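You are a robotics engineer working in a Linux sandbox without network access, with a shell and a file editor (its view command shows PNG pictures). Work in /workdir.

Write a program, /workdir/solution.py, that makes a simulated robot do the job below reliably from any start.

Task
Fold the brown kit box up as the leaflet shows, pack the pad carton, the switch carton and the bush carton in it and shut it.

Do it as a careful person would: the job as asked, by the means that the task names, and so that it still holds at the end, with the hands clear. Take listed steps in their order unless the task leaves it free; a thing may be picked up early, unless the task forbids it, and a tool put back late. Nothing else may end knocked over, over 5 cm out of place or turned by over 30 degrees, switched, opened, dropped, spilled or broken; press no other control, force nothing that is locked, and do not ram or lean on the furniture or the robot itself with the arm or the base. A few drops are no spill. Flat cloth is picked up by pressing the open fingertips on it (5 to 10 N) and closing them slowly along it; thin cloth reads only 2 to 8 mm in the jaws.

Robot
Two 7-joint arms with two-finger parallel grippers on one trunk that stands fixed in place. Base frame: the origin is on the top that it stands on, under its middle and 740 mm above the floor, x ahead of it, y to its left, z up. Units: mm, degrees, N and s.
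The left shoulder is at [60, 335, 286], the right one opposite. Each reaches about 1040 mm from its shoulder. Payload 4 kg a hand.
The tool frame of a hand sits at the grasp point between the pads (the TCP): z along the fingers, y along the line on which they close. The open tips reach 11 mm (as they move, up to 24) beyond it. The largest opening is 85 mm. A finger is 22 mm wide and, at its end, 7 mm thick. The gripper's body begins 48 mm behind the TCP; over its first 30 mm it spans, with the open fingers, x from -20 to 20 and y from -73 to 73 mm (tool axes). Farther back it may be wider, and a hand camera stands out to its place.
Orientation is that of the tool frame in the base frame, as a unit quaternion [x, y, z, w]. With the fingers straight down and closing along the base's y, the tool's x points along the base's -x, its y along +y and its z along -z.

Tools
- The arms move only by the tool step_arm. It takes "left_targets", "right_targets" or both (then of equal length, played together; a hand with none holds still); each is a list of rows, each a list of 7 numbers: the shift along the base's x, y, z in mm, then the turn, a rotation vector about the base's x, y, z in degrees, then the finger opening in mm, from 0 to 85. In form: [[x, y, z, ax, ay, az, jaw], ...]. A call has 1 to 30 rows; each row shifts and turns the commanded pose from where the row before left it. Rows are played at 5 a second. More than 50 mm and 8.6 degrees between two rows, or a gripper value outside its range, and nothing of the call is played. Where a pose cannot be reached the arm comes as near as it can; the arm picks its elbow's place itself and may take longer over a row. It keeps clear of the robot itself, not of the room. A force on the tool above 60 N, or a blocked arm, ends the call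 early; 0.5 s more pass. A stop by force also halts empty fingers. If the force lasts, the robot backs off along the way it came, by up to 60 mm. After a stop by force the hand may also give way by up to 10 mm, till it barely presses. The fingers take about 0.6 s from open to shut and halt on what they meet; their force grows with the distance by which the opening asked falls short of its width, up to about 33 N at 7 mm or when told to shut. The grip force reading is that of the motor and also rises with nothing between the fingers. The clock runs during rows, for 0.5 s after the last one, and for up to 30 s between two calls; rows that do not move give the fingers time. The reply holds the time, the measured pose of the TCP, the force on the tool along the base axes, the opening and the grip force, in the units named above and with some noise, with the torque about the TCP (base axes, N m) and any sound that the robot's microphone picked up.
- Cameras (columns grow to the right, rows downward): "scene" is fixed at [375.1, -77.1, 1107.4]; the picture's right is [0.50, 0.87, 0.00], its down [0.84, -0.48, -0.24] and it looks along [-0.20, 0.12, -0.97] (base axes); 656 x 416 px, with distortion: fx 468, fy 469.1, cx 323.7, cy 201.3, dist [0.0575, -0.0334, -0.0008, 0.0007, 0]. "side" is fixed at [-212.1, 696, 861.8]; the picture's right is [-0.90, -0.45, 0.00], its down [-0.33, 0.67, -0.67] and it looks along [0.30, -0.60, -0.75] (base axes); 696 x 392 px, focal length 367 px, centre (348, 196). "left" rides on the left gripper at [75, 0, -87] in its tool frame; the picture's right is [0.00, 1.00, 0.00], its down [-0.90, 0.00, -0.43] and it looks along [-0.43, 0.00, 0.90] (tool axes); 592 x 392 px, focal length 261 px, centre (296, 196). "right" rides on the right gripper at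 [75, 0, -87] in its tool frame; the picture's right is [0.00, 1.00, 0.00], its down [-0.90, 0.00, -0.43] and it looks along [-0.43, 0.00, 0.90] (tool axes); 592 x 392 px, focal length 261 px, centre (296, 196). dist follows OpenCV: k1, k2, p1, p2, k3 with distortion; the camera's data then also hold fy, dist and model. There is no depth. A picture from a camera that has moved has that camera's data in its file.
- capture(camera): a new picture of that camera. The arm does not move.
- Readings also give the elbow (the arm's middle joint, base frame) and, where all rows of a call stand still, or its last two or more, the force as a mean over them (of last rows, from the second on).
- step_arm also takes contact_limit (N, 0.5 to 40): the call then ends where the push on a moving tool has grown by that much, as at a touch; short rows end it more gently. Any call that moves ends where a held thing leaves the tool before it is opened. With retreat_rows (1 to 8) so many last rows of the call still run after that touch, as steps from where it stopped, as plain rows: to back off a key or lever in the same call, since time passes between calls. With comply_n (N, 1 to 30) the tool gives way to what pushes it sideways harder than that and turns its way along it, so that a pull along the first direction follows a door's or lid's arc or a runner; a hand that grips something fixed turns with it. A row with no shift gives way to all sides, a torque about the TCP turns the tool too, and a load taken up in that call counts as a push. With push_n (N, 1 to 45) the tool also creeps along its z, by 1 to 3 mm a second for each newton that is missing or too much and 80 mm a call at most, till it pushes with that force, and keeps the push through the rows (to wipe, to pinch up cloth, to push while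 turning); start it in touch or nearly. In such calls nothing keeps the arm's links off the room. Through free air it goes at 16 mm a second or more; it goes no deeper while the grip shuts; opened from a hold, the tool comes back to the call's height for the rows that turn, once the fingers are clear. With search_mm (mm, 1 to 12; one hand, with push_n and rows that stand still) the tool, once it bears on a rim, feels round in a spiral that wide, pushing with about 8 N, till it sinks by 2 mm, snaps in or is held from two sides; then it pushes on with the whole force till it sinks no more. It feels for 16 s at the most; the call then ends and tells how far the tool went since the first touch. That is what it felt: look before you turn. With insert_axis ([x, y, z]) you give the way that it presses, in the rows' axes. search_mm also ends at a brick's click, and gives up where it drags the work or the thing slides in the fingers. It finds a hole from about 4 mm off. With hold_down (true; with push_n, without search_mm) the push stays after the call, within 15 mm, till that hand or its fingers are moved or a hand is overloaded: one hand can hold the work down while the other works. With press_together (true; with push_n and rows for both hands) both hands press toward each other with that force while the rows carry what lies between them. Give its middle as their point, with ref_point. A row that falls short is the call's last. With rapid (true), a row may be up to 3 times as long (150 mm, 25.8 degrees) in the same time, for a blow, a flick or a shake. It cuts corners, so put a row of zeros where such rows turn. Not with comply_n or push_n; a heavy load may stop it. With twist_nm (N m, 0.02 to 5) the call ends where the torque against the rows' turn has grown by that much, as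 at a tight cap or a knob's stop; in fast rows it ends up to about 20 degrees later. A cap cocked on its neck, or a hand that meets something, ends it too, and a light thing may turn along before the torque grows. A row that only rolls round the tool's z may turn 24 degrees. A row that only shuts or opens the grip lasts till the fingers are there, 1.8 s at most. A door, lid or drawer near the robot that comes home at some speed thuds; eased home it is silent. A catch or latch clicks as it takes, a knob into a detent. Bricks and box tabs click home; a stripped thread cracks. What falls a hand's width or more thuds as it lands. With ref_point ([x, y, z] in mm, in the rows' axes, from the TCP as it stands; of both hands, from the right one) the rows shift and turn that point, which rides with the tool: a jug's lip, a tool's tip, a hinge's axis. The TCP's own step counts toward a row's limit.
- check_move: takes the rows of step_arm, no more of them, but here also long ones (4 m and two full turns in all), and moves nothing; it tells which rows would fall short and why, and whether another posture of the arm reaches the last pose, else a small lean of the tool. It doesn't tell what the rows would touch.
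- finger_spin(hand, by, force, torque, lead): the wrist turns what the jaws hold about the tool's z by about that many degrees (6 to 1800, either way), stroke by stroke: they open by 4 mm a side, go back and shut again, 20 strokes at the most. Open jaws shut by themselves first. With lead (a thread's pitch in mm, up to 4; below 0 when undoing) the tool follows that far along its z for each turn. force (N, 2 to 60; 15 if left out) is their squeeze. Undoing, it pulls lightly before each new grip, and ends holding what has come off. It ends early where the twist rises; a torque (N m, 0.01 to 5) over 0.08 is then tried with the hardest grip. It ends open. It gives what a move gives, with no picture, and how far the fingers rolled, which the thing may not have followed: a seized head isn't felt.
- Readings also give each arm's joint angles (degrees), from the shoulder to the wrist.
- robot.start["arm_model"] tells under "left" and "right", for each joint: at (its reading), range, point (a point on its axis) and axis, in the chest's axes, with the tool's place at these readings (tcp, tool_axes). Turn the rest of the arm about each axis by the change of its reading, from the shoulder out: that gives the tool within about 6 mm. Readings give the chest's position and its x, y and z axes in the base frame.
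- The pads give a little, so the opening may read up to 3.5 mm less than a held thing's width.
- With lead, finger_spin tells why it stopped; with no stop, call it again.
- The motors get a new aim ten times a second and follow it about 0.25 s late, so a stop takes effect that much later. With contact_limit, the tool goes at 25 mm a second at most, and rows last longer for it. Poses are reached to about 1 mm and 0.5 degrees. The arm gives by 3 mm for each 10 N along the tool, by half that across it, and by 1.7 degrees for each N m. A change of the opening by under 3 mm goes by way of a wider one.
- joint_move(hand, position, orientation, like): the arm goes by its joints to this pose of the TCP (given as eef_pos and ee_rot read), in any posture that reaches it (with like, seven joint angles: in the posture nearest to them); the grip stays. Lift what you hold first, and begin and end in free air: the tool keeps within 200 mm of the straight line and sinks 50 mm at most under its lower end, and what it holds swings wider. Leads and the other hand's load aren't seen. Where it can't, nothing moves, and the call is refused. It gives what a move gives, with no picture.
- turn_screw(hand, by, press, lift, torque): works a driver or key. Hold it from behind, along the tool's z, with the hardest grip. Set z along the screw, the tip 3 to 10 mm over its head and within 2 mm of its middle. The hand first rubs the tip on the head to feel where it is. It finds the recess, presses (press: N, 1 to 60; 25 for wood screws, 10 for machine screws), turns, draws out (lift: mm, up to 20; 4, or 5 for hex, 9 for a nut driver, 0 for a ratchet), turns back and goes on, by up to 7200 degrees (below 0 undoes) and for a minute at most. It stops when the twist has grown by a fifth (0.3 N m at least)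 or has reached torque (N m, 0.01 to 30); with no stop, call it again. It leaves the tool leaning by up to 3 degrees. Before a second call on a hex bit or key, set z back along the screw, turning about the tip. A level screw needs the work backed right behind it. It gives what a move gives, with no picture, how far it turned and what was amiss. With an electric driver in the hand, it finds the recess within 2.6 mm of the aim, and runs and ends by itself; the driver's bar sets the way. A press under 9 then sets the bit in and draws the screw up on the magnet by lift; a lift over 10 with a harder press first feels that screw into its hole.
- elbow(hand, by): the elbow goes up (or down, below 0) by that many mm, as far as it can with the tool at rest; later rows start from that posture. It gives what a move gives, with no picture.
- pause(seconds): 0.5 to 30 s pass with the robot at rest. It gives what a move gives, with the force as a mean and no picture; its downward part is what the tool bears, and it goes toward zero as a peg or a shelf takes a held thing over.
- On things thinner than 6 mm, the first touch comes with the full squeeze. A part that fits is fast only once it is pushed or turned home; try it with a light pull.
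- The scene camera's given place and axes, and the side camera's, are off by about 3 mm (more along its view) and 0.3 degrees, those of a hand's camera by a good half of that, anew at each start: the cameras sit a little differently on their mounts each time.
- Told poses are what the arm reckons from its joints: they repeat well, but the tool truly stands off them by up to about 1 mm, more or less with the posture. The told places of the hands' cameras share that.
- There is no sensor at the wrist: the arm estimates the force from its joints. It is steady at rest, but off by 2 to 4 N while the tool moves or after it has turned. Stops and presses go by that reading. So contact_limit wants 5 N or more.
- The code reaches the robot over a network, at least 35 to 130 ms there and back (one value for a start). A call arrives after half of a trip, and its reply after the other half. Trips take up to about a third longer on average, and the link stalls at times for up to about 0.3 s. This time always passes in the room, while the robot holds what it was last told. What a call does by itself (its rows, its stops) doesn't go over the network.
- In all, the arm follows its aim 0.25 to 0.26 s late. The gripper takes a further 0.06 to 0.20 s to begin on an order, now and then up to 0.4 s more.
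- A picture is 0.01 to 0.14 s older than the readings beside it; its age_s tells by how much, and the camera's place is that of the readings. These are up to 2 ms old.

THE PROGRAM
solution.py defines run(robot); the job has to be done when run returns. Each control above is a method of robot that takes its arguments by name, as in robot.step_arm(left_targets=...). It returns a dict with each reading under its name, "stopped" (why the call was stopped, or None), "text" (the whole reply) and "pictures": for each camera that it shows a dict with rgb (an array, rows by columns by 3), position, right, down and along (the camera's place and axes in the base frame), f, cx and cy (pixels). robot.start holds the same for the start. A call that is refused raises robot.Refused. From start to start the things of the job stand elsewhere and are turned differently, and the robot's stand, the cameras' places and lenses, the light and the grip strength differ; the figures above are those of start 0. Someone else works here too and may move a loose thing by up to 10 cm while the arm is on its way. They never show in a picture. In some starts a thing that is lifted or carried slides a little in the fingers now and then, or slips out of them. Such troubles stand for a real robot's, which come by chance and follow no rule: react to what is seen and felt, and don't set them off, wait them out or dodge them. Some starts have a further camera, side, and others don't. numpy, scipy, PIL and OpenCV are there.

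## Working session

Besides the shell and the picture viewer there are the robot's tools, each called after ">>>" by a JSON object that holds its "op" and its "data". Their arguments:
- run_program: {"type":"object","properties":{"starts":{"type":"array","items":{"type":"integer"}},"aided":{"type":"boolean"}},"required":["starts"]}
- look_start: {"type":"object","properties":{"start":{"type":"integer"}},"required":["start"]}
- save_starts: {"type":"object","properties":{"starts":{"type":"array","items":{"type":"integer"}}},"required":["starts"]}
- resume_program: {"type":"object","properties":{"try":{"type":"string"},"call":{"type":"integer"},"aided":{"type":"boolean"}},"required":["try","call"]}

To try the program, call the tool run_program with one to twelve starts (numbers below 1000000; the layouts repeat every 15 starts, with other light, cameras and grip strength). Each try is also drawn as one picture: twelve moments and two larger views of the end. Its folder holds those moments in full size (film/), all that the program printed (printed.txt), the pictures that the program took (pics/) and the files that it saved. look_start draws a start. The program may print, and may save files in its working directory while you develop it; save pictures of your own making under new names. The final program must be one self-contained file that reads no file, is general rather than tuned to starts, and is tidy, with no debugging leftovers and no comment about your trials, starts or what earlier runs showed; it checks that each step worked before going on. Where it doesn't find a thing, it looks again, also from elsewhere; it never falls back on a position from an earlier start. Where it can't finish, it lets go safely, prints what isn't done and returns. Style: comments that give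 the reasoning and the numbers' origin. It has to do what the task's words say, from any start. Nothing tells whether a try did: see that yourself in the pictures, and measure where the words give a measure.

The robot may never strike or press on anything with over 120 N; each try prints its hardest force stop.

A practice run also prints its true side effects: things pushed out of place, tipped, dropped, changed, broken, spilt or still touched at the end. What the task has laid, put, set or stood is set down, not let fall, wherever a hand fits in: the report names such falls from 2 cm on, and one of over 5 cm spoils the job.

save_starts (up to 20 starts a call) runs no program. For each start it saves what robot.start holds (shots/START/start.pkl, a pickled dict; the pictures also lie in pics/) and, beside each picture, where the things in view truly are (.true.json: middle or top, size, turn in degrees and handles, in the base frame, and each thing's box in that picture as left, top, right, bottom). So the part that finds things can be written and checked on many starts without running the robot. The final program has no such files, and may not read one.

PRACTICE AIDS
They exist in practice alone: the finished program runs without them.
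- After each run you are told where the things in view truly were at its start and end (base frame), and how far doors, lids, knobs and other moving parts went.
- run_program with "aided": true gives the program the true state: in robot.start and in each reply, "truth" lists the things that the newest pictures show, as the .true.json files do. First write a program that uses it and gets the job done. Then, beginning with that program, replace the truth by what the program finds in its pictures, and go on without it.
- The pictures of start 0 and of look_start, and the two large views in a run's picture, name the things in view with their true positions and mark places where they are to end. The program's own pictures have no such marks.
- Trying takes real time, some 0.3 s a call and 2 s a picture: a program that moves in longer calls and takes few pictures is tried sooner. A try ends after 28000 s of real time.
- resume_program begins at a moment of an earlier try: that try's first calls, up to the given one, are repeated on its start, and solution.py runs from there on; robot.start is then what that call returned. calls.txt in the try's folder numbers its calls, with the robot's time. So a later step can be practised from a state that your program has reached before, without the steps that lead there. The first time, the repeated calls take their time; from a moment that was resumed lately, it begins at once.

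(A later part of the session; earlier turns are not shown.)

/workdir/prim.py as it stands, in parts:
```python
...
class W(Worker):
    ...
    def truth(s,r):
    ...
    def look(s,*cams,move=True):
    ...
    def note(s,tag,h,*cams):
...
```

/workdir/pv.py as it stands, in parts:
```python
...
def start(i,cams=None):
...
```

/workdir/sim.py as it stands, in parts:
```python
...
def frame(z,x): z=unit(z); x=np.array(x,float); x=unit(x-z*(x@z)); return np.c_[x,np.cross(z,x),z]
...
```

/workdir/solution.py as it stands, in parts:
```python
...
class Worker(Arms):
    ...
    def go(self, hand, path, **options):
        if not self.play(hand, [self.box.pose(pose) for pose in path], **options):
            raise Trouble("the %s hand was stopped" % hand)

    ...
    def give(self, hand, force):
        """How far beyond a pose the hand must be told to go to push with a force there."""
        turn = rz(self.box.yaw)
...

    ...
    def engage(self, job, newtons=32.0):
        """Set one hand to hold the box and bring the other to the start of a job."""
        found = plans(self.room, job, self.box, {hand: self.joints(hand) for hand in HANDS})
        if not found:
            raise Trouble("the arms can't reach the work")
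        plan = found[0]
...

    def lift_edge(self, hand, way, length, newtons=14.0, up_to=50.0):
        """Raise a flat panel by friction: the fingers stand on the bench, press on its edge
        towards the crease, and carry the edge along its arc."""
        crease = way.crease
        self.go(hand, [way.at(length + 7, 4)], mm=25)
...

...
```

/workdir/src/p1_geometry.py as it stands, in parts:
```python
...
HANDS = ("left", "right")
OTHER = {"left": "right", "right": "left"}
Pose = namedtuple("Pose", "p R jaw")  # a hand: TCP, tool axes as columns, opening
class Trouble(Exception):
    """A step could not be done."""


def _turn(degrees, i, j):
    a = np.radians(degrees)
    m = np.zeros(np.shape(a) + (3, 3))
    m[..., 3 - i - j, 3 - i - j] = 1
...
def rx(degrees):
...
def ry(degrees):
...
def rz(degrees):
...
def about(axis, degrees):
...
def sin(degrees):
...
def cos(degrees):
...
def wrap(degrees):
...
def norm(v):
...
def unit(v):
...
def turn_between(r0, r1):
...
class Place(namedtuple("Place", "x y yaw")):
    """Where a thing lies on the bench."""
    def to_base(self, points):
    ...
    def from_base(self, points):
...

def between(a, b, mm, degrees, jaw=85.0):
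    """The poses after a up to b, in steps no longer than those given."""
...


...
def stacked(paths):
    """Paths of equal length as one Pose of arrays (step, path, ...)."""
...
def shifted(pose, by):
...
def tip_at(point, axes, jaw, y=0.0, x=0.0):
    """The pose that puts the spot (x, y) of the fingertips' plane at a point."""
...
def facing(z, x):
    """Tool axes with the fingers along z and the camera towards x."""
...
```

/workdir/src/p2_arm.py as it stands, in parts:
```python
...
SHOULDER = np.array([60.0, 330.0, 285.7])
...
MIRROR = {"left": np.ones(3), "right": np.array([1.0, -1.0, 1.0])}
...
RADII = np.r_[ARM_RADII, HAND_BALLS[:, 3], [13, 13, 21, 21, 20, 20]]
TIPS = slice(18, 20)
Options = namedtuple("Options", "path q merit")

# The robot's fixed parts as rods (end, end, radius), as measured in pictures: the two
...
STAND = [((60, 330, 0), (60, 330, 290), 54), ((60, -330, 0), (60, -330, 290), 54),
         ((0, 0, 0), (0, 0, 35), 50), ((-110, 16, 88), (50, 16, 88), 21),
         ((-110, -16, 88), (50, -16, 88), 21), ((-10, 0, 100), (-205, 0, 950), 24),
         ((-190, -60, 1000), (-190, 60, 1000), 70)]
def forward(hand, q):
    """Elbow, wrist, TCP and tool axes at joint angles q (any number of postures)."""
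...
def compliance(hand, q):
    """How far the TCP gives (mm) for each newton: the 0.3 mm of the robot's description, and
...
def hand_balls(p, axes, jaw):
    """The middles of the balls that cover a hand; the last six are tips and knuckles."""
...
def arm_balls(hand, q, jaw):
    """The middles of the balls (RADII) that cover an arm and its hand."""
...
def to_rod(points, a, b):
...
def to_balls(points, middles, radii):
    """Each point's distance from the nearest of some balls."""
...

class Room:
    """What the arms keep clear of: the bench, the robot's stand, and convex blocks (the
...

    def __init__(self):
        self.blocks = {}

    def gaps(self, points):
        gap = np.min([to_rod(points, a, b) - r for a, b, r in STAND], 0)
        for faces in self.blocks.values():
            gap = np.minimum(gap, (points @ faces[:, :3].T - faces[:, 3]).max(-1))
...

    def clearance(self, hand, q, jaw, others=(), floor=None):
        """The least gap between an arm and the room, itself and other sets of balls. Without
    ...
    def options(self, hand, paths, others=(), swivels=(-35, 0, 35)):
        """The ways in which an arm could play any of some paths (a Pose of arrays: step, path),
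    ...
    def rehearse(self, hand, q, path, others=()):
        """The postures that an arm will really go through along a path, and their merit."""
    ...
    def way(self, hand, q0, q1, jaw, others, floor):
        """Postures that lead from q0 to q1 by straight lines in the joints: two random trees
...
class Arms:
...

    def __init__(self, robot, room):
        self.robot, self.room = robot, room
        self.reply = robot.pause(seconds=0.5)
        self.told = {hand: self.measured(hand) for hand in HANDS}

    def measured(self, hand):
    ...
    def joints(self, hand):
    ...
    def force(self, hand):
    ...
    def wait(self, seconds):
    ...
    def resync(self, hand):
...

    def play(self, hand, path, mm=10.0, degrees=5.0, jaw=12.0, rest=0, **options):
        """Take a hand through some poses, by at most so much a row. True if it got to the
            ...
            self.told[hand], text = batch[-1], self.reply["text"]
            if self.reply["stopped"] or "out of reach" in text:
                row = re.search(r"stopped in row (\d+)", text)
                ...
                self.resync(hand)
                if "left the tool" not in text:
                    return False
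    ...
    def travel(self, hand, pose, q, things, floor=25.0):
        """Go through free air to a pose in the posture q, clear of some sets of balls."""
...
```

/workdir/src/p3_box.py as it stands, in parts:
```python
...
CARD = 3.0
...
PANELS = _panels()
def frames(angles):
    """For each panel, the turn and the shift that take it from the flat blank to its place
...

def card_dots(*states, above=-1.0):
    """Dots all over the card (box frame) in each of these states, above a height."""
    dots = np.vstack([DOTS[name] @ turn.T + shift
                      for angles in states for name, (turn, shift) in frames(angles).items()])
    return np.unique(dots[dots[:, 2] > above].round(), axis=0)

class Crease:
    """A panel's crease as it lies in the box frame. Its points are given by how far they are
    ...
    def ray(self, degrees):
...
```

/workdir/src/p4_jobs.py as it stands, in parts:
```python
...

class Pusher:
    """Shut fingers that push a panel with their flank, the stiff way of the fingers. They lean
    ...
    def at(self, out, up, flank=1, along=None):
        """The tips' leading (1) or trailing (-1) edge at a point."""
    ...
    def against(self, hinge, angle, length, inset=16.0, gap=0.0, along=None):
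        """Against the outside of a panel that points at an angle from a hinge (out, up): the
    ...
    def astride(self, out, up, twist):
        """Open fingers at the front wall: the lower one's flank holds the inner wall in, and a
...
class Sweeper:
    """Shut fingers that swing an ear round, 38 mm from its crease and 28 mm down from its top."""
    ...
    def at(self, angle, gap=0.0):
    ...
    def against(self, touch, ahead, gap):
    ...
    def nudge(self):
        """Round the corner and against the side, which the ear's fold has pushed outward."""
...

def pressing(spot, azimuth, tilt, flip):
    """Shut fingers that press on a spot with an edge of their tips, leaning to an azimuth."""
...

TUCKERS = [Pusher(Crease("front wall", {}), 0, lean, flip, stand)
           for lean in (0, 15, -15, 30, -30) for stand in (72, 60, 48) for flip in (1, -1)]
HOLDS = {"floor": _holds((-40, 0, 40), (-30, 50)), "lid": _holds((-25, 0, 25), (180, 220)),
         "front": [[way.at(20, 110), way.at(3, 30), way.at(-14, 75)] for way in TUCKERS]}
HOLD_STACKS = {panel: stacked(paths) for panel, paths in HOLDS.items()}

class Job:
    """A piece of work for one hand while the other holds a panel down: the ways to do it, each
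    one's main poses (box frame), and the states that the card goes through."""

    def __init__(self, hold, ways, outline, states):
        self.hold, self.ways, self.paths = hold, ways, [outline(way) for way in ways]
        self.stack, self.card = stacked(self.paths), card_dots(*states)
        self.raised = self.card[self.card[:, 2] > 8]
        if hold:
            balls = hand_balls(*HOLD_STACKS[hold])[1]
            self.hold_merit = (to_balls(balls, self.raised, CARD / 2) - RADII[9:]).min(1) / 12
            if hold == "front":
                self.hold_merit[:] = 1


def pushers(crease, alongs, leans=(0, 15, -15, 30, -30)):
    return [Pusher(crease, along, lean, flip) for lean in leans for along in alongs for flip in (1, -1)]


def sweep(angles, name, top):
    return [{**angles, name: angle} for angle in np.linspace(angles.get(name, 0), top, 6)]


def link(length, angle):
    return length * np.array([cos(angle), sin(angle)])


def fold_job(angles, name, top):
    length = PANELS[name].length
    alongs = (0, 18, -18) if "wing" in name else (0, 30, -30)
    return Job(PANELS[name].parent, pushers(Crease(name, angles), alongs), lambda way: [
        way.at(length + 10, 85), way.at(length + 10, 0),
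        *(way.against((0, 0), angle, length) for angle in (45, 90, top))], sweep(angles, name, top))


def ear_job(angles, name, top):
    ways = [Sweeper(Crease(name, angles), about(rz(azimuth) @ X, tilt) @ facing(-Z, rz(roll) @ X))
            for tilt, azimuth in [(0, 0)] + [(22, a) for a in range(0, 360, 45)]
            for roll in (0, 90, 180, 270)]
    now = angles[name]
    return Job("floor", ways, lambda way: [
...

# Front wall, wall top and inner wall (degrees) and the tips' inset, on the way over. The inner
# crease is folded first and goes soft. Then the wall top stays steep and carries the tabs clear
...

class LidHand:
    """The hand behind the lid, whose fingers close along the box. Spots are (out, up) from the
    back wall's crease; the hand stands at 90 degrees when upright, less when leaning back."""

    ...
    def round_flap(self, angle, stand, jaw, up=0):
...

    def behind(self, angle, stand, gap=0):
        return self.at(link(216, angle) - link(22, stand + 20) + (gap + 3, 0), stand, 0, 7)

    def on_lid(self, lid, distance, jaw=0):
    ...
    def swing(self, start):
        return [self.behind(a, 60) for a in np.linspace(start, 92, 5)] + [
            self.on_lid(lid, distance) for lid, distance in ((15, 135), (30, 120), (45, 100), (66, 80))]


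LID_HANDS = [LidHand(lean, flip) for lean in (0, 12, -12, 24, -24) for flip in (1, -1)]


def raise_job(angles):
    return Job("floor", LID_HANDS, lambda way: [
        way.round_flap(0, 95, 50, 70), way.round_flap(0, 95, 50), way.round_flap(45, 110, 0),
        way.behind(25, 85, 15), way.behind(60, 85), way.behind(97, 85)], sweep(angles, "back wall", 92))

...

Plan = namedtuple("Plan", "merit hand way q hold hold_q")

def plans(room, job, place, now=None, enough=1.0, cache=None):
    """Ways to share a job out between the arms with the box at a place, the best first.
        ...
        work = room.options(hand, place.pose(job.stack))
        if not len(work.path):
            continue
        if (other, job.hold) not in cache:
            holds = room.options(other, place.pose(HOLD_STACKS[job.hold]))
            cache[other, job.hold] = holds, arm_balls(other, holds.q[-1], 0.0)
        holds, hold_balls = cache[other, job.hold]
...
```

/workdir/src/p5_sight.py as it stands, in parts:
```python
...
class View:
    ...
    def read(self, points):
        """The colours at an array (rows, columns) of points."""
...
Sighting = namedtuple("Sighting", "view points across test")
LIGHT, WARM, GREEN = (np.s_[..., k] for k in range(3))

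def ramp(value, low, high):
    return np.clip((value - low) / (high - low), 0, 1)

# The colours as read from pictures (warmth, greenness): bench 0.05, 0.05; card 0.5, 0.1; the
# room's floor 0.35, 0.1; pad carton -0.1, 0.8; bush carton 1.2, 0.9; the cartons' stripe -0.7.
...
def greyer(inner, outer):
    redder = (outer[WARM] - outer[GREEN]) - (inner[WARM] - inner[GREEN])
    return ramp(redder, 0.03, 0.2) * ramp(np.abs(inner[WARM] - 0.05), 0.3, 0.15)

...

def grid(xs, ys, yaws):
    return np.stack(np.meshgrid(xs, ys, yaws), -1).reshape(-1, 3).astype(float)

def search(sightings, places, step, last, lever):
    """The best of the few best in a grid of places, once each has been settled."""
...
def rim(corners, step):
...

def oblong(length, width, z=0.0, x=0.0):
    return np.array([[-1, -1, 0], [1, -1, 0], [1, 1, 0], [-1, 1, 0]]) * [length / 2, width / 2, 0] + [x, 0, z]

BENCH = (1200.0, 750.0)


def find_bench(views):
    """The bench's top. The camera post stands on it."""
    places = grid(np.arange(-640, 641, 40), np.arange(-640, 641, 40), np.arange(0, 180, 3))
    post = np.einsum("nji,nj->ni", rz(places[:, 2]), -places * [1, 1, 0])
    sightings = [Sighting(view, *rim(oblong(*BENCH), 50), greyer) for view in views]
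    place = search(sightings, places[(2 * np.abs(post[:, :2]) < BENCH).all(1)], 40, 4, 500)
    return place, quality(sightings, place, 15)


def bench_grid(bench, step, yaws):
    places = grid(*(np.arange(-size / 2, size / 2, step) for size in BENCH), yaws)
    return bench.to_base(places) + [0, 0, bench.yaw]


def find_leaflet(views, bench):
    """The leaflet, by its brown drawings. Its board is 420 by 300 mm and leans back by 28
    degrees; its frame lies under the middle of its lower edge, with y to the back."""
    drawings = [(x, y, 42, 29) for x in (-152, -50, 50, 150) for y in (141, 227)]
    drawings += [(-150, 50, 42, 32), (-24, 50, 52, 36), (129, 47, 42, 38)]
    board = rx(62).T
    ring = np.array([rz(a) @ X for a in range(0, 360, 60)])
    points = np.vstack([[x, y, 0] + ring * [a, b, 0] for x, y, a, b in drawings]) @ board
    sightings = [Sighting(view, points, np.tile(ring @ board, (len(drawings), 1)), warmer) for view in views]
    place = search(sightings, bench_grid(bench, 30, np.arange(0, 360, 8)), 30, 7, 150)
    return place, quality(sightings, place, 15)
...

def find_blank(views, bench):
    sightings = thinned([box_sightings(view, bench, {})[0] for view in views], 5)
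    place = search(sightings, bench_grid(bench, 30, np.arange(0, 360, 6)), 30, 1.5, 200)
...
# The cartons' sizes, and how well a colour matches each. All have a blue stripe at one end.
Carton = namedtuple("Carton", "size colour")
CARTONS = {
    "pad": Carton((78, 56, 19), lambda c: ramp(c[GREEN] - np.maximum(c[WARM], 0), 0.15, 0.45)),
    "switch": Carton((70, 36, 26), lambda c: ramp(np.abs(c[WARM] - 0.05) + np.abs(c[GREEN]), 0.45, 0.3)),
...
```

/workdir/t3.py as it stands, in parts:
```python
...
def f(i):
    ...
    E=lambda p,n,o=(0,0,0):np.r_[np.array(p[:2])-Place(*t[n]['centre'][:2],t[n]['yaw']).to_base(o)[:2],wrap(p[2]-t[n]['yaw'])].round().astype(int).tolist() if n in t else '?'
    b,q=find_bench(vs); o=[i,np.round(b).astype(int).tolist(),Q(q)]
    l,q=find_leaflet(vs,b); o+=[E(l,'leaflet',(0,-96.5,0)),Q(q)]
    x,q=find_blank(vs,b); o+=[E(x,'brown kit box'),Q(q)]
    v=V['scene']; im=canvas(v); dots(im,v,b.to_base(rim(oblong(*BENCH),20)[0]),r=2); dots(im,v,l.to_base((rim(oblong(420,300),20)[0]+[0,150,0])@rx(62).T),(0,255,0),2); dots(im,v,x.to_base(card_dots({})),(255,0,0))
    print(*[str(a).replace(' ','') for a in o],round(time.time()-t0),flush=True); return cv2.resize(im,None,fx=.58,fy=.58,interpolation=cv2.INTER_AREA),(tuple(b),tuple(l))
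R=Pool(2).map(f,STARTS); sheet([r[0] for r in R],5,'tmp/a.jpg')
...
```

View /workdir/tmp/a.jpg

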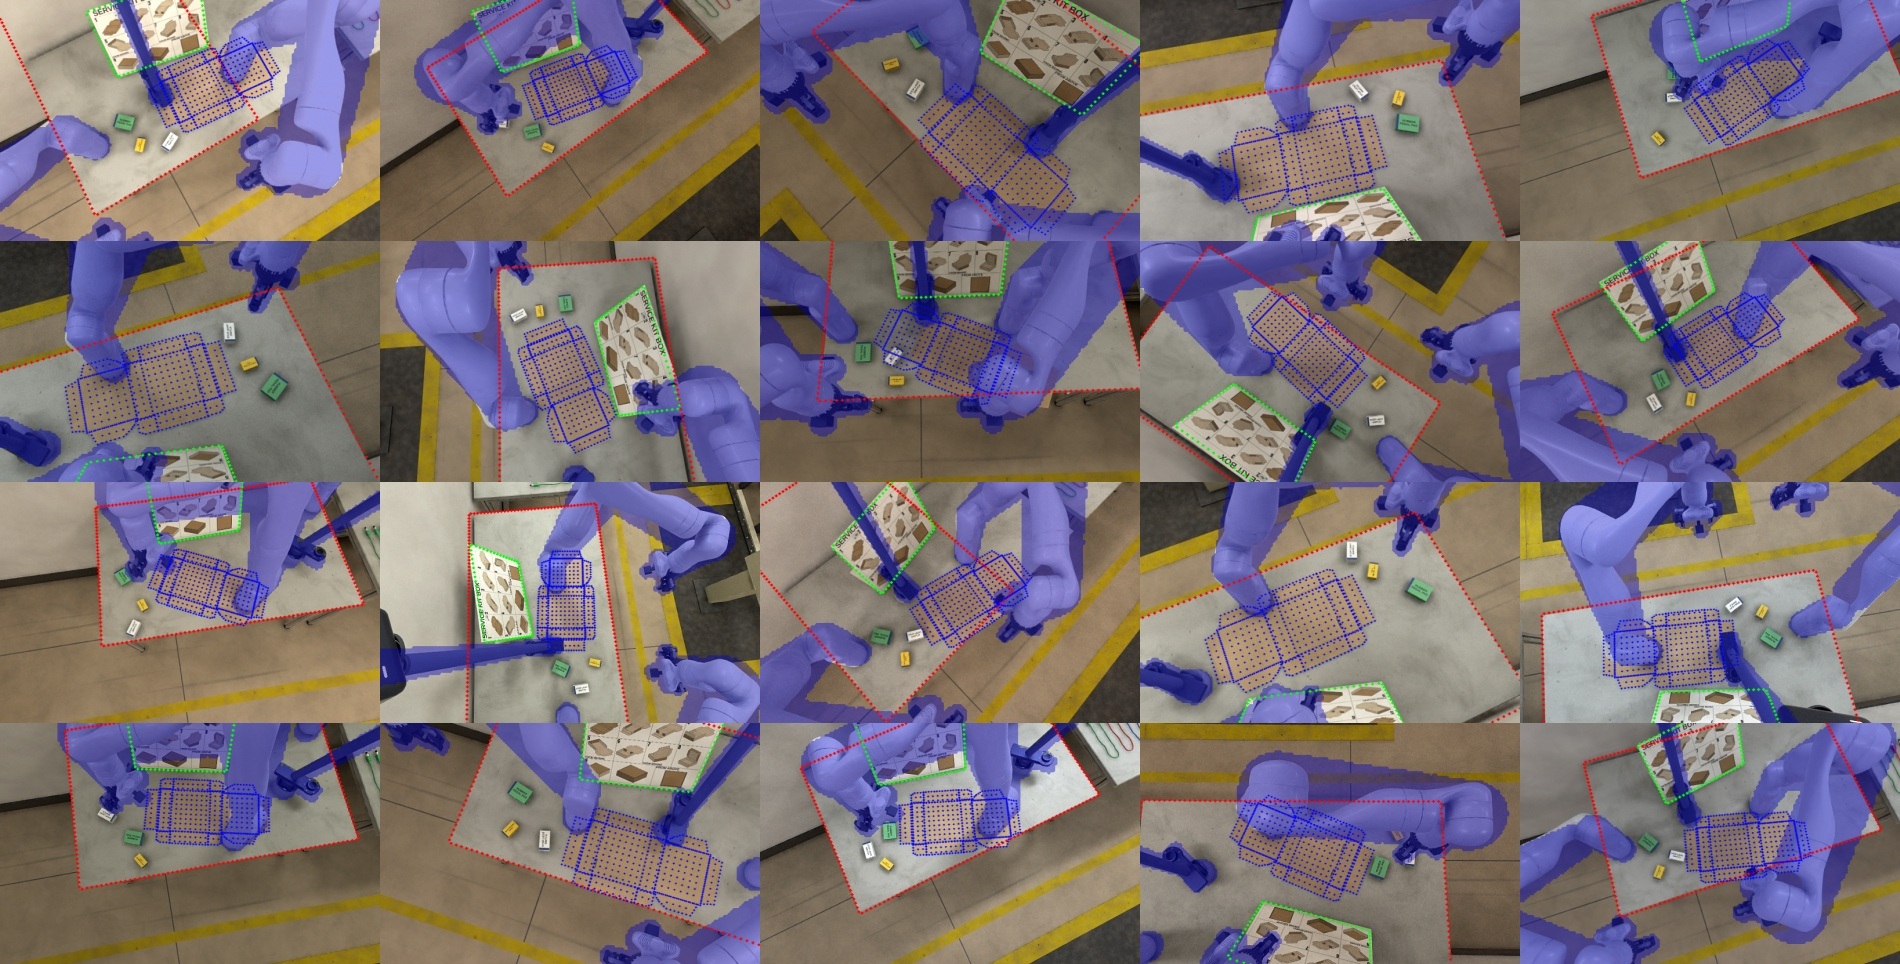

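```bash
cd /workdir && python3 - <<'E'
s=open('src/p5_sight.py').read()
a=s.index('BENCH = '); b=s.index('def find_leaflet')
s=s[:a]+'''def within_reach(step, yaws):
    places = grid(np.arange(-900, 901, step), np.arange(-900, 901, step), yaws)
    return places[norm(places[:, :2]) < 900]


def find_bench(views, leaflet):
    """The bench's top, with y to its back. The camera post stands on it, and so does the
    leaflet, which faces the front."""
    places = within_reach(40, leaflet.yaw + np.arange(-42, 43, 3))
    for spot in (np.zeros(3), leaflet.to_base(100 * Y)):
        local = np.einsum("nji,nj->ni", rz(places[:, 2]), spot - places * [1, 1, 0])
        places = places[(2 * np.abs(local[:, :2]) < BENCH).all(1)]
    sightings = [Sighting(view, *rim(oblong(*BENCH), 40), greyer) for view in views]
    place = search(sightings, places, 40, 4, 500)
    return place, quality(sightings, place, 15)


'''+s[b:]
s=s.replace('def find_leaflet(views, bench)','def find_leaflet(views)').replace('bench_grid(bench, 30, np.arange(0, 360, 8))','within_reach(30, np.arange(0, 360, 9))')
s=s.replace('''    return ramp(redder, 0.03, 0.2) * ramp''','''    return ramp(redder + (inner - outer)[LIGHT] / 6, 0.03, 0.2) * ramp''')
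a=s.index('def grid('); b=s.index('def search(')
g=s[a:b]; s=s[:a]+s[b:]
s=s.replace('def find_blank(views, bench)','def find_blank(views, room)').replace('box_sightings(view, bench, {})','box_sightings(view, room.bench, {})').replace('bench_grid(bench, 30,','room.places(30,')
open('src/p5_sight.py','w').write(s)
s=open('src/p1_geometry.py').read().replace('def between(',g+'def between('); open('src/p1_geometry.py','w').write(s)
s=open('src/p2_arm.py').read()
a=s.index('class Room'); b=s.index('    def gaps(')
s=s[:a]+'''BENCH = (1200.0, 750.0)


def block(place, faces):
    """A convex block as rows of outward normal and offset, from a normal and a point a face."""
    return np.array([[*n, n @ place.to_base(point)]
                     for normal, point in faces for n in [rz(place.yaw) @ unit(normal)]])


class Room:
    """What the arms keep clear of: the bench, the wall along its back, the leaflet's wedge of
    420 by 193 by 265 mm, and the robot's own stand."""

    def __init__(self, bench, leaflet):
        self.bench = bench
        self.blocks = [block(bench, [(-Y, BENCH[1] / 2 * Y)]), block(leaflet, [
            (X, 212 * X), (-X, -212 * X), (Z, 268 * Z), (rx(62) @ Z, -3 * Y), (rx(8) @ Y, 196 * Y)])]

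    def inside(self, points):
        """How far points lie inside the bench's edge."""
        return (np.array(BENCH) / 2 - np.abs(self.bench.from_base(points)[..., :2])).min(-1)

    def places(self, step, yaws):
        places = grid(*(np.arange(-size / 2, size / 2, step) for size in BENCH), yaws)
        return self.bench.to_base(places) + self.bench.yaw * Z

'''+s[b:]
s=s.replace('self.blocks.values()','self.blocks')
open('src/p2_arm.py','w').write(s)
s=open('t3.py').read()
s=s.replace("b,q=find_bench(vs); o=","l,ql=find_leaflet(vs); b,q=find_bench(vs,l); o=").replace("l,q=find_leaflet(vs,b);","q=ql;").replace("find_blank(vs,b)","find_blank(vs,Room(b,l))").replace("flush=True","flush=True,end='; '")
open('t3.py','w').write(s)
s=open('src/p4_jobs.py').read()
s=s.replace("[way.at(20, 110), way.at(3, 30), way.at(-14, 75)]","[way.at(20, 110), way.at(3, 30), way.at(50, 30), way.at(-14, 75)]")
s=s.replace("""way.round_flap(45, 110, 0),
        way.behind(25, 85, 15), way.behind(60, 85), way.behind(97, 85)]""","""way.round_flap(72, 113, 0),
        way.behind(22, 65, 25), way.behind(60, 65), way.behind(99, 65)]""")
open('src/p4_jobs.py','w').write(s)
E
export OMP_NUM_THREADS=1; python3 t3.py scene,left,right | tr ';' '\n' | awk '{printf "%s %s %s; ",$1,$2,$3}'; echo; echo; python3 t3.py scene,left,right,side; echo; python3 - <<'E'
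from pv import *
R=json.load(open('tmp/rooms.json')); J=[fold_job({},s+' side',156) for s in HANDS]
for i in [0,2,8,9,10,12,13,1,3,19,5,6,7,11,14]:
    room=Room(*(Place(*p) for p in R[str(i%15)])); t=truth(i)['brown kit box']; pl=Place(*t['centre'][:2],t['yaw'])
    print(i,[(round(max([p.merit for p in plans(room,j,pl)],default=0)*10),int(room.gaps(pl.to_base(j.raised)).min())) for j in J],room.inside(pl.to_base([(0,-86,0),(0,90,0)])).round(),end='; ')
E
```

```text
3 [230,115,-135] 79/0.68; 0 [-80,150,90] 47/0.61; 5 [305,185,-135] 93/0.65; 1 [300,185,-135] 91/0.74; 2 [-85,-275,90] 42/0.45; 6 [300,185,-135] 74/0.77; 7 [280,210,-135] 69/0.50; 10 [-75,200,90] 62/0.62; 8 [-35,205,89] 63/0.68; 11 [305,180,-135] 99/0.68; 9 [-20,210,88] 80/0.48; 12 [-35,195,90] 80/0.70; 13 [-30,65,90] 57/0.25; 16 [310,185,-135] 82/0.81; 17 [-85,-150,90] 52/0.79; 14 [310,190,-135] 60/0.78; 19 [310,185,-135] 89/0.71; 15 [-85,155,90] 48/0.98; 34 [305,180,-135] 59/0.64; 1003 [-40,190,90] 74/0.55;   ; 

3 [235,115,-135] 137/0.68 [-1,4,-1] 133/0.59 [-5,0,0] 141/0.69 10; 0 [-80,150,90] 104/0.60 ? 115/0.53 [7,-3,0] 100/0.69 11; 5 [305,185,-135] 171/0.62 [2,-1,-1] 114/0.61 [-1,-1,0] 130/0.72 11; 1 [300,185,-135] 138/0.72 [3,-3,1] 91/0.62 [-1,-1,0] 137/0.61 11; 6 [305,180,-135] 152/0.63 [3,1,0] 131/0.51 [0,1,0] 145/0.62 12; 2 [-85,-150,90] 70/0.41 ? 100/0.51 [-3,-5,-1] 71/0.60 11; 7 [305,190,-135] 116/0.58 [3,-2,0] 120/0.63 [0,-1,0] 159/0.85 10; 10 [-80,200,90] 103/0.69 ? 117/0.51 [4,0,0] 100/0.78 10; 11 [310,180,-135] 183/0.54 [4,-2,1] 105/0.67 [-2,-5,1] 175/0.52 8; 8 [-35,185,90] 113/0.55 ? 56/0.57 [-64,-24,90] 108/0.42 9; 12 [-30,195,90] 132/0.70 ? 94/0.61 [-1,0,0] 66/0.66 11; 9 [-30,210,89] 109/0.51 ? 64/0.59 [0,6,0] 161/0.42 11; 13 [-35,195,90] 127/0.34 ? 105/0.50 [5,-9,-1] 139/0.30 9; 16 [310,185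,-135] 154/0.67 [3,-3,1] 115/0.60 [4,-1,0] 131/0.74 10; 14 [310,190,-135] 128/0.67 [-2,-9,2] 112/0.56 [0,0,0] 130/0.79 10; 17 [-85,-150,90] 79/0.74 ? 70/0.61 [-3,1,-1] 112/0.73 9; 15 [-85,155,90] 94/0.69 ? 60/0.56 [-2,5,0] 103/0.68 9; 19 [310,185,-135] 140/0.65 [3,-4,-2] 117/0.61 [3,-2,0] 166/0.58 9; 34 [300,185,-135] 134/0.63 [-4,-4,1] 152/0.58 [1,0,0] 141/0.79 9; 1003 [-35,195,89] 151/0.50 ? 103/0.51 [-7,-5,0] 122/0.36 10; 
0 [(0, -21), (5, 13)] [243. 232.]; 2 [(10, -41), (9, 99)] [142. 148.]; 8 [(10, 0), (9, 127)] [185. 113.]; 9 [(10, 0), (9, 172)] [154. 128.]; 10 [(5, -36), (7, -1)] [235. 245.]; 12 [(4, -38), (8, 56)] [251. 235.]; 13 [(10, 0), (10, 168)] [150. 116.]; 1 [(3, 58), (10, -5)] [272. 232.]; 3 [(0, 21), (3, -36)] [255. 258.]; 19 [(10, 56), (10, 16)] [246. 177.]; 5 [(10, 52), (9, -36)] [165. 217.]; 6 [(10, 73), (10, -9)] [214. 205.]; 7 [(4, 40), (9, 15)] [235. 293.]; 11 [(10, 55), (10, 67)] [271. 190.]; 14 [(7, 72), (9, -49)] [235. 235.]; 
```

```bash
cd /workdir
sed -n '/^def exp/,$p' runs/029*/solution.py; sed -n '/^class Roller/,/^class Sweeper/p' runs/029*/solution.py | head -24; ./l2 5; ./l2 4
```

```text
def exp(d):
    d.init(19,keep=True); w='left'; P=roll_job(d.angles,(-15,)).ways[5]; I=88
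    for x in [(0,5,12,38),(0,20,34,38),(0,20,60,38),(0,20,I,35),(10,22,I-8,37),(30,25,I-10,39),(55,25,I-10,42),(168-I,25,I-10,47),(90,30,I-8,30),(90,45,85,35),(90,58,95,39),(90,65,105,40),(90,65,122,38)]:
        if not d.go(w,[P.at(*spot(*x))],'tuck',w,mm=8,contact_limit=25): break
class Roller:
    """Shut fingers for the front wall. One flank pushes it up and the inner wall over the ears;
    the other then draws the inner wall down and back, with the ears as its backstop."""

    def __init__(self, along, lean, flip):
        self.along, self.lean, self.flip = along, lean, flip

    def at(self, y, z, flank, tilt=4):
        axes = rx(-tilt) @ facing(-cos(self.lean) * Z - sin(self.lean) * X, self.flip * Y)
        return tip_at((self.along, y, z), axes, 0, -7 * np.sign(round(axes[2, 1], 3)),
                      11 * flank * self.flip)

    def rise(self, angle, chord):
        return self.at(-86.5 - chord * cos(angle) - 1.5 * sin(angle),
                       max(1.5, chord * sin(angle) - 14), 1)

    def roll(self):
        return [self.at(y, z, 1) for y, z in ((-78, 84), (-68, 79), (-59, 71), (-52, 64), (-45, 57))]

    def tuck(self):
        return [self.at(y, z, -1, tilt) for y, z, tilt in (
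            (-56, 50, 4), (-48, 39, 4), (-51, 29, 4), (-58, 21, 6), (-67, 19, 9), (-78, 20, 12))]


 -> sideR=90 inner=12 bearR=-31 top=5 fearL=84 sideL=89 fearR=84 bearL=-30 box 258 367 1 109.0 0 tuck t229 l err [0.1,-0.7,0.4] F [-2,-4,1] w 0.0 /0 -> box 258 367 1 109.0 0 tuck t231 l err [-0.1,-2.7,1.6] F [-1,-6,1] w 0.0 /0 -> inner=31 top=17 front=2 box 258 367 1 109.0 0 tuck t233 l err [-0.1,-1.1,0.9] F [0,-4,4] w 0.0 /0 -> inner=59 top=20 front=0 box 258 367 1 109.0 0 tuck t234 l err [0.5,-1.2,0.8] F [0,-4,1] w 0.0 /0 -> inner=84 top=18 front=3 box 258 367 1 109.0 0 tuck t236 l err [0.3,-0.4,-0.6] F [-1,-2,-1] w 0.0 /0 -> inner=81 front=14 box 258 367 1 109.0 0 tuck t237 l err [0.5,-0.8,0.2] F [-2,-4,2] w 0.0 /0 -> inner=82 front=31 box 258 367 1 109.0 0 tuck t239 l err [0.9,0.2,0.8] F [2,-3,0] w 0.0 /0 -> sideR=87 inner=85 top=17 front=54 fearL=86 sideL=88 fearR=86 box 258 367 1 109.0 0 tuck t242 l err [0.8,-0.2,0.5] F [1,0,3] w 0.0 /0 -> inner=91 front=72 fearL=88 fearR=88 box 258 367 1 109.0 0 tuck t243 l err [0.8,0.5,0.4] F [-1,0,2] w 0.0 /0 -> inner=93 front=84 fearL=89 fearR=89 box 258 367 1 109.0 0 tuck t244 l err [0.8,1.0,0.4] F [-1,0,2] w 0.0 /0 -> inner=110 front=86 box 258 367 1 109.0 0 tuck t246 l err [0.6,0.9,0.7] F [0,1,5] w 0.0 /0 -> sideR=88 inner=130 front=90 box 258 367 1 109.0 0 tuck t247 l err [0.9,3.9,1.1] F [-1,8,5] w 0.0 /0 -> inner=132 top=28 sideL=89 box 258 367 1 109.0 0 tuck t248 l err [2.1,5.9,-1.1] F [1,11,-1] w 0.0 /0 -> inner=129 top=37 front=91 box 263 369 1 110.0 0  -> inner=130 top=16 front=90 fearL=90 sideR=88 fearR=90 bearR=-31 sideL=88 bearL=-30 box 258 367 1 109.0 0 tuck t248 l err [1.4,2.7,-1.6] F [1,7,3] w 0.0 /0 -> inner=134 box 258 367 1 109.0 0 tuck t249 l err [1.7,4.3,1.7] F [0,12,10] w 0.0 /0 -> inner=131 top=31 box 261 368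 1 110.0 0 tuck t250 l err [1.6,4.5,1.0] F [2,12,6] w 0.0 /0 -> inner=124 top=54 front=91 box 262 368 1 110.0 0 tuck t252 l err [1.8,5.3,0.9] F [2,14,6] w 0.0 /0 -> inner=122 top=58 box 263 369 1 110.0 0 tuck t253 l err [1.0,2.4,-3.5] F [0,8,0] w 0.0 /0 -> box 263 369 2 111.0 0 tuck t256 l err [-0.6,1.9,-3.0] F [-3,5,-1] w 85.2 /85 -> inner=121 box 264 370 2 111.0 0 tuck t257 l err [-0.0,2.8,-2.4] F [0,5,-2] w 85.2 /85 -> box 264 370 2 111.0 0 tuck t258 l err [-0.1,2.6,4.6] F [-3,7,18] w 86.0 /85 -> top=59 box 264 370 1 111.0 0 tuck t259 l err [-0.2,2.7,7.4] F [-2,8,26] w 86.0 /85 heard: click,click -> inner=100 top=81 front=90 box 264 370 1 111.0 0 tuck t261 l err [0.1,2.6,11.6] F [-5,8,36] w 86.5 /85 -> inner=90 top=91 box 264 370 1 111.0 0 up t264 l err [0.6,0.1,-0.7] F [1,-1,-1] w 85.2 /85 -> top=89 box 264 370 1 111.0 0 
```

```bash
cd /workdir && python3 - <<'E'
s=open('src/p4_jobs.py').read()
a=s.index('class Job:'); b=s.index('class LidHand'); c=s.index('def raise_job'); d=s.index('Plan = namedtuple')
lid=s[b:c]; plan=s[d:]
head=s[:a].replace('''class Pusher:''','''def link(length, angle):
    return length * np.array([cos(angle), sin(angle)])


class Pusher:''').replace('def pressing(',lid.replace('''

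LID_HANDS = [LidHand(lean, flip) for lean in (0, 12, -12, 24, -24) for flip in (1, -1)]
''','')+'def pressing(').replace('TUCKERS = [','LID_HANDS = [LidHand(lean, flip) for lean in (0, 12, -12, 24, -24) for flip in (1, -1)]\nTUCKERS = [')
head=head.replace("def behind(self, angle, stand, gap=0):","def behind(self, angle, gap=0):").replace("link(22, stand + 20) + (gap + 3, 0), stand, 0, 7)","link(22, 80) + (gap + 3, 0), 60, 0, 7)").replace("self.behind(a, 60)","self.behind(a)").replace("((15, 135), (30, 120), (45, 100), (66, 80))","((15, 135), (30, 120))")
jobs='''class Job:
    """A piece of work on some panels for one hand, while the other holds the box: the ways to do
    it, and each one's main poses (box frame) beside the states that the card then is in."""

    def __init__(self, hold, ways, outline, states, panels):
        self.hold, self.ways, self.paths = hold, ways, [outline(way) for way in ways]
        self.stack, self.card = stacked(self.paths), card_dots(*states)
        self.raised = self.card[self.card[:, 2] > 8]
        # The balls stand out beyond the real fingers by some 8 mm.
        gaps = [(to_balls(balls, card_dots(state, without=panels), CARD / 2) - RADII[9:])[:, NO_TIPS].min(1)
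                for balls, state in zip(hand_balls(*self.stack), states)]
        self.merit = (np.min(gaps, 0) + 8) / 12
        self.hold_merit = np.ones(len(HOLDS.get(hold, ())))
        if hold in ("floor", "lid"):
            balls = hand_balls(*HOLD_STACKS[hold])[1]
            self.hold_merit = (to_balls(balls, self.raised, CARD / 2) - RADII[9:]).min(1) / 12


def pushers(crease, alongs, leans=(0, 15, -15, 30, -30)):
    return [Pusher(crease, along, lean, flip) for lean in leans for along in alongs for flip in (1, -1)]


def bent(angles, name, angle):
    """The state with one crease at an angle. A side's ears meet the flat card at 135 degrees,
    and are bent back from there on."""
    ears = {name.replace("side", end + " ear"): -2.8 * (angle - 135) for end in ("front", "back")}
    return {**angles, **(ears if "side" in name and angle > 135 else {}), name: angle}


def fold_job(angles, name, top):
    length = PANELS[name].length
    alongs = (0, 18, -18) if "wing" in name else (0, 30, -30)
    return Job(PANELS[name].parent, pushers(Crease(name, angles), alongs), lambda way: [
        way.at(length + 10, 85), way.at(length + 10, 0),
        *(way.against((0, 0), angle, length) for angle in (45, 90, 125, top))],
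        [bent(angles, name, angle) for angle in (0, 20, 45, 90, 125, top)], [name])


def ear_job(angles, name, top):
    ways = [Sweeper(Crease(name, angles), about(rz(azimuth) @ X, tilt) @ facing(-Z, rz(roll) @ X))
            for tilt, azimuth in [(0, 0)] + [(22, a) for a in range(0, 360, 45)]
            for roll in (0, 90, 180, 270)]
    now, front = angles[name], "front" in name
    return Job("floor", ways, lambda way: [
        shifted(way.at(now, 14), 65 * Z), way.at(now, 14), *map(way.at, (20, 60, 110, top)),
        *way.nudge()[1:3] * front],
        [bent(angles, name, angle) for angle in (now, now, 20, 60, 110, top, 85, 85)], [name])


# Front wall, wall top and inner wall (degrees) and the tips' inset, on the way over. The inner
# crease is folded first and goes soft. Then the wall top stays steep and carries the tabs clear
# over the floor; folded first itself, it would jam them on the floor short of their slots.
FRONT = ("front wall", "wall top", "inner wall")
ROLL = ((0, 20, 34, 13), (0, 20, 60, 13), (0, 20, 88, 16), (10, 22, 80, 14), (30, 25, 78, 12),
        (55, 25, 78, 9), (80, 25, 78, 4), (90, 30, 80, 21), (90, 45, 85, 16))


def roll_path(way):
    end = 18 * np.sign(way.lean)
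    return [way.against(link(53.1, a) + link(6.8, a + b), a + b + c, 51.1, inset, along=end)
            for a, b, c, inset in ROLL]


def roll_job(angles, name, top):
    ways = pushers(Crease(name, angles), (53, -53, 0), (27, -27, 22, -22, 31, -31))
    states = [(0, 0, 0), ROLL[0], *ROLL[2::2], (top, top, top)]
    return Job("floor", ways, lambda way: [
        way.at(124, 85), way.at(124, 0), *roll_path(way)[2::2], way.astride(-7, 56, 12)],
        [{**angles, **dict(zip(FRONT, state))} for state in states],
        FRONT + ("left front ear", "right front ear"))


LID = ("back wall", "lid", "flap", "left wing", "right wing")


def raise_job(angles, name, top):
    return Job("floor", LID_HANDS, lambda way: [
        way.round_flap(0, 95, 50, 70), way.round_flap(0, 95, 50), way.round_flap(72, 113, 0),
        way.behind(22, 30), way.behind(55), way.behind(top + 9)],
        [bent(angles, name, angle) for angle in (0, 0, 72, 22, 48, top + 5)], LID)


def pack_job(angles, name, top):
    """Only that some hand reaches straight down into the box."""
    return Job(None, range(0, 360, 90), lambda roll: [
        tip_at((SLOTS[name], 3, z), facing(-Z, rz(roll) @ X), 70) for z in (90, 7)], [angles] * 2, [])


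def lid_slope(angles):
    """The direction of the lid's far edge from the foot of the back wall."""
    return angles["back wall"] + 0.75 * angles.get("lid", 0)


def shut_job(angles, name, top):
    return Job("front", LID_HANDS, lambda way: [
        shifted(way.behind(lid_slope(angles), 30), 80 * Z), way.behind(lid_slope(angles), 30),
        way.behind(65), way.behind(92), way.on_lid(45, 100), way.on_lid(top, 76, 85)],
        [angles, angles, {**angles, "back wall": 65}]
        + [{**angles, "back wall": 90, name: angle} for angle in (5, 45, top)], LID)


# The leaflet's steps; those of a stage can be taken in either order. top is how far the crease
# is bent, result what is left of that: held for some seconds, a crease keeps 58 % of its bend.
# - The sides end upright, or their ears would stand too high for the inner wall to pass.
# - The front ears end a little short of square, so that the front wall closes them.
# - The wings end leaning inward and so find their way between the sides by themselves.
# - The flap ends far short of square: it springs against the front wall and keeps the lid shut.
# Wings and flap are creased while the bench still backs the lid. The back wall only stays up
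# once the wings hook behind the back ears; till then the lid's weight draws it back.
Step = namedtuple("Step", "name job top result")
SLOTS = {"pad": -2, "switch": 55, "bush": -57}  # a row across the box, with equal gaps of 11 mm
STAGES = [
    [Step(s + " side", fold_job, 157, {s + " side": 89, s + " front ear": -30, s + " back ear": -30})
     for s in HANDS],
    [Step(s + " front ear", ear_job, 152, {s + " front ear": 84}) for s in HANDS],
    [Step("front wall", roll_job, 90, dict.fromkeys(FRONT + ("left front ear", "right front ear"), 90))],
    [Step(s + " back ear", ear_job, 155, {s + " back ear": 89}) for s in HANDS],
    [Step(s + " wing", fold_job, 165, {s + " wing": 96}) for s in HANDS],
    [Step("flap", fold_job, 108, {"flap": 62})],
    [Step("back wall", raise_job, 90, {"back wall": 39})],
    *([Step(name, pack_job, 0, {})] for name in SLOTS),
    [Step("lid", shut_job, 90, {"back wall": 89, "lid": 91, "flap": 88})]]


'''
open('src/p4_jobs.py','w').write(head+jobs.rstrip()+'\n')
plan=plan.replace('''        if not len(work.path):
            continue
''','''        work = work._replace(merit=np.minimum(work.merit, job.merit[work.path]))
        if not (work.merit > 0).any():
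            continue
        if job.hold is None:
            found.append((work.merit.max(), Plan(work.merit.max(), hand, *[None] * 4)))
            continue
''').replace('''            cache[other, job.hold] = holds,''','''            backed = (room.inside(place.to_base(HOLD_STACKS[job.hold].p[1, holds.path])) - 15) / 25
            holds = holds._replace(merit=np.minimum(holds.merit, backed))
            cache[other, job.hold] = holds,''')
open('src/p4b_plan.py','w').write('''

# ---------------------------------------------------------------- planning

'''+plan+'''

def footing(room, place, whole=False):
    """How well the bench bears the box: the middle strip on which the hands press and over which
    its weight lies, or the whole of its floor."""
    spots = np.vstack([oblong(120, 280)] + [oblong(204, 184)] * whole)
    return room.inside(place.to_base(spots)).min()


def suits(room, job, place, cache, moved=True):
    """The merit of a place for a job. Where the box already lies, a near thing will do."""
    card, gap = (job.card, 6) if moved else (job.raised, -3)
    if footing(room, place, job.hold in (None, "front")) < (0 if moved else -15):
        return 0.0
    if room.gaps(place.to_base(card)).min() < gap:
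        return 0.0
    return max([plan.merit for plan in plans(room, job, place, enough=0.6, cache=cache)], default=0.0)


def shift_between(a, b):
    """How far the box's corners go from one place to the other."""
    return np.hypot(b.x - a.x, b.y - a.y) + 2.2 * abs(wrap(b.yaw - a.yaw))


def good_places(room, stages, now, yaws, toll):
    """Places for the box, the best first: those where most of the coming jobs can be done
    without moving it again. A sample of the bench is tried, then the best ones' neighbours."""
    def worth(place):
        count, sure, cache = 0.0, 1.0, {}
        for jobs in stages:
            for merit in sorted((suits(room, job, place, cache) for job in jobs), reverse=True):
                sure *= ramp(merit, 0.1, 0.6) ** 0.5
                count += sure
            if sure < 0.05:
                break
        return count - toll(place) if count else -np.inf

    outline = stages[0][0].card[::9]
    places = [place for place in map(Place._make, room.places(25, yaws - room.bench.yaw))
              if np.hypot(place.x, place.y) < 750 and footing(room, place) > 0
              and room.gaps(place.to_base(outline)).min() > 6]
    places.sort(key=lambda place: shift_between(now, place))
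    tried = {place: worth(place) for place in places[::len(places) // 150 + 1]}
    for step in (20, 20, 10):
        for best in sorted(tried, key=tried.get)[-3:]:
            for move in np.vstack([np.eye(3), -np.eye(3)]) * [step, step, 0.4 * step * (len(yaws) > 1)]:
                place = Place(*(best + move).round(3))
                tried[place] = tried[place] if place in tried else worth(place)
    return [place for place in sorted(tried, key=tried.get)[::-1] if np.isfinite(tried[place])]


def glide(a, b):
    """The places after a up to b, some 25 mm apart."""
    line = np.linspace(a, b._replace(yaw=a.yaw + wrap(b.yaw - a.yaw)), int(shift_between(a, b) / 25) + 2)
    return list(map(Place._make, line[1:]))


def box_route(room, angles, start, goal):
    """Places by which the box can slide to a goal, straight or by way of one other place. Flat
    card may lie under the robot's feet, and is drawn out from there."""
    dots = card_dots(angles)[::2]

    def slack(place):
        points = place.to_base(dots)
        return np.array([room.gaps(points, stand=dots[:, 2] > 8).min(), footing(room, place) + 25])

    least = np.minimum(np.minimum(slack(start), slack(goal)) - 1, 8)
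    turn = wrap(goal.yaw - start.yaw)
    stops = [Place(*(start + move)) for move in grid(*[np.arange(-240, 241, 30)] * 2, [0, turn / 2, turn])]
    stops.sort(key=lambda stop: shift_between(start, stop) + shift_between(stop, goal))
    for route in ([glide(start, goal)], (glide(start, stop) + glide(stop, goal) for stop in stops)):
        for places in route:
            if all((slack(place) >= least).all() for place in places):
                return places
    return None


def wall_grips(angles):
    """Pinches on the sides that stand upright, with the fingers still open."""
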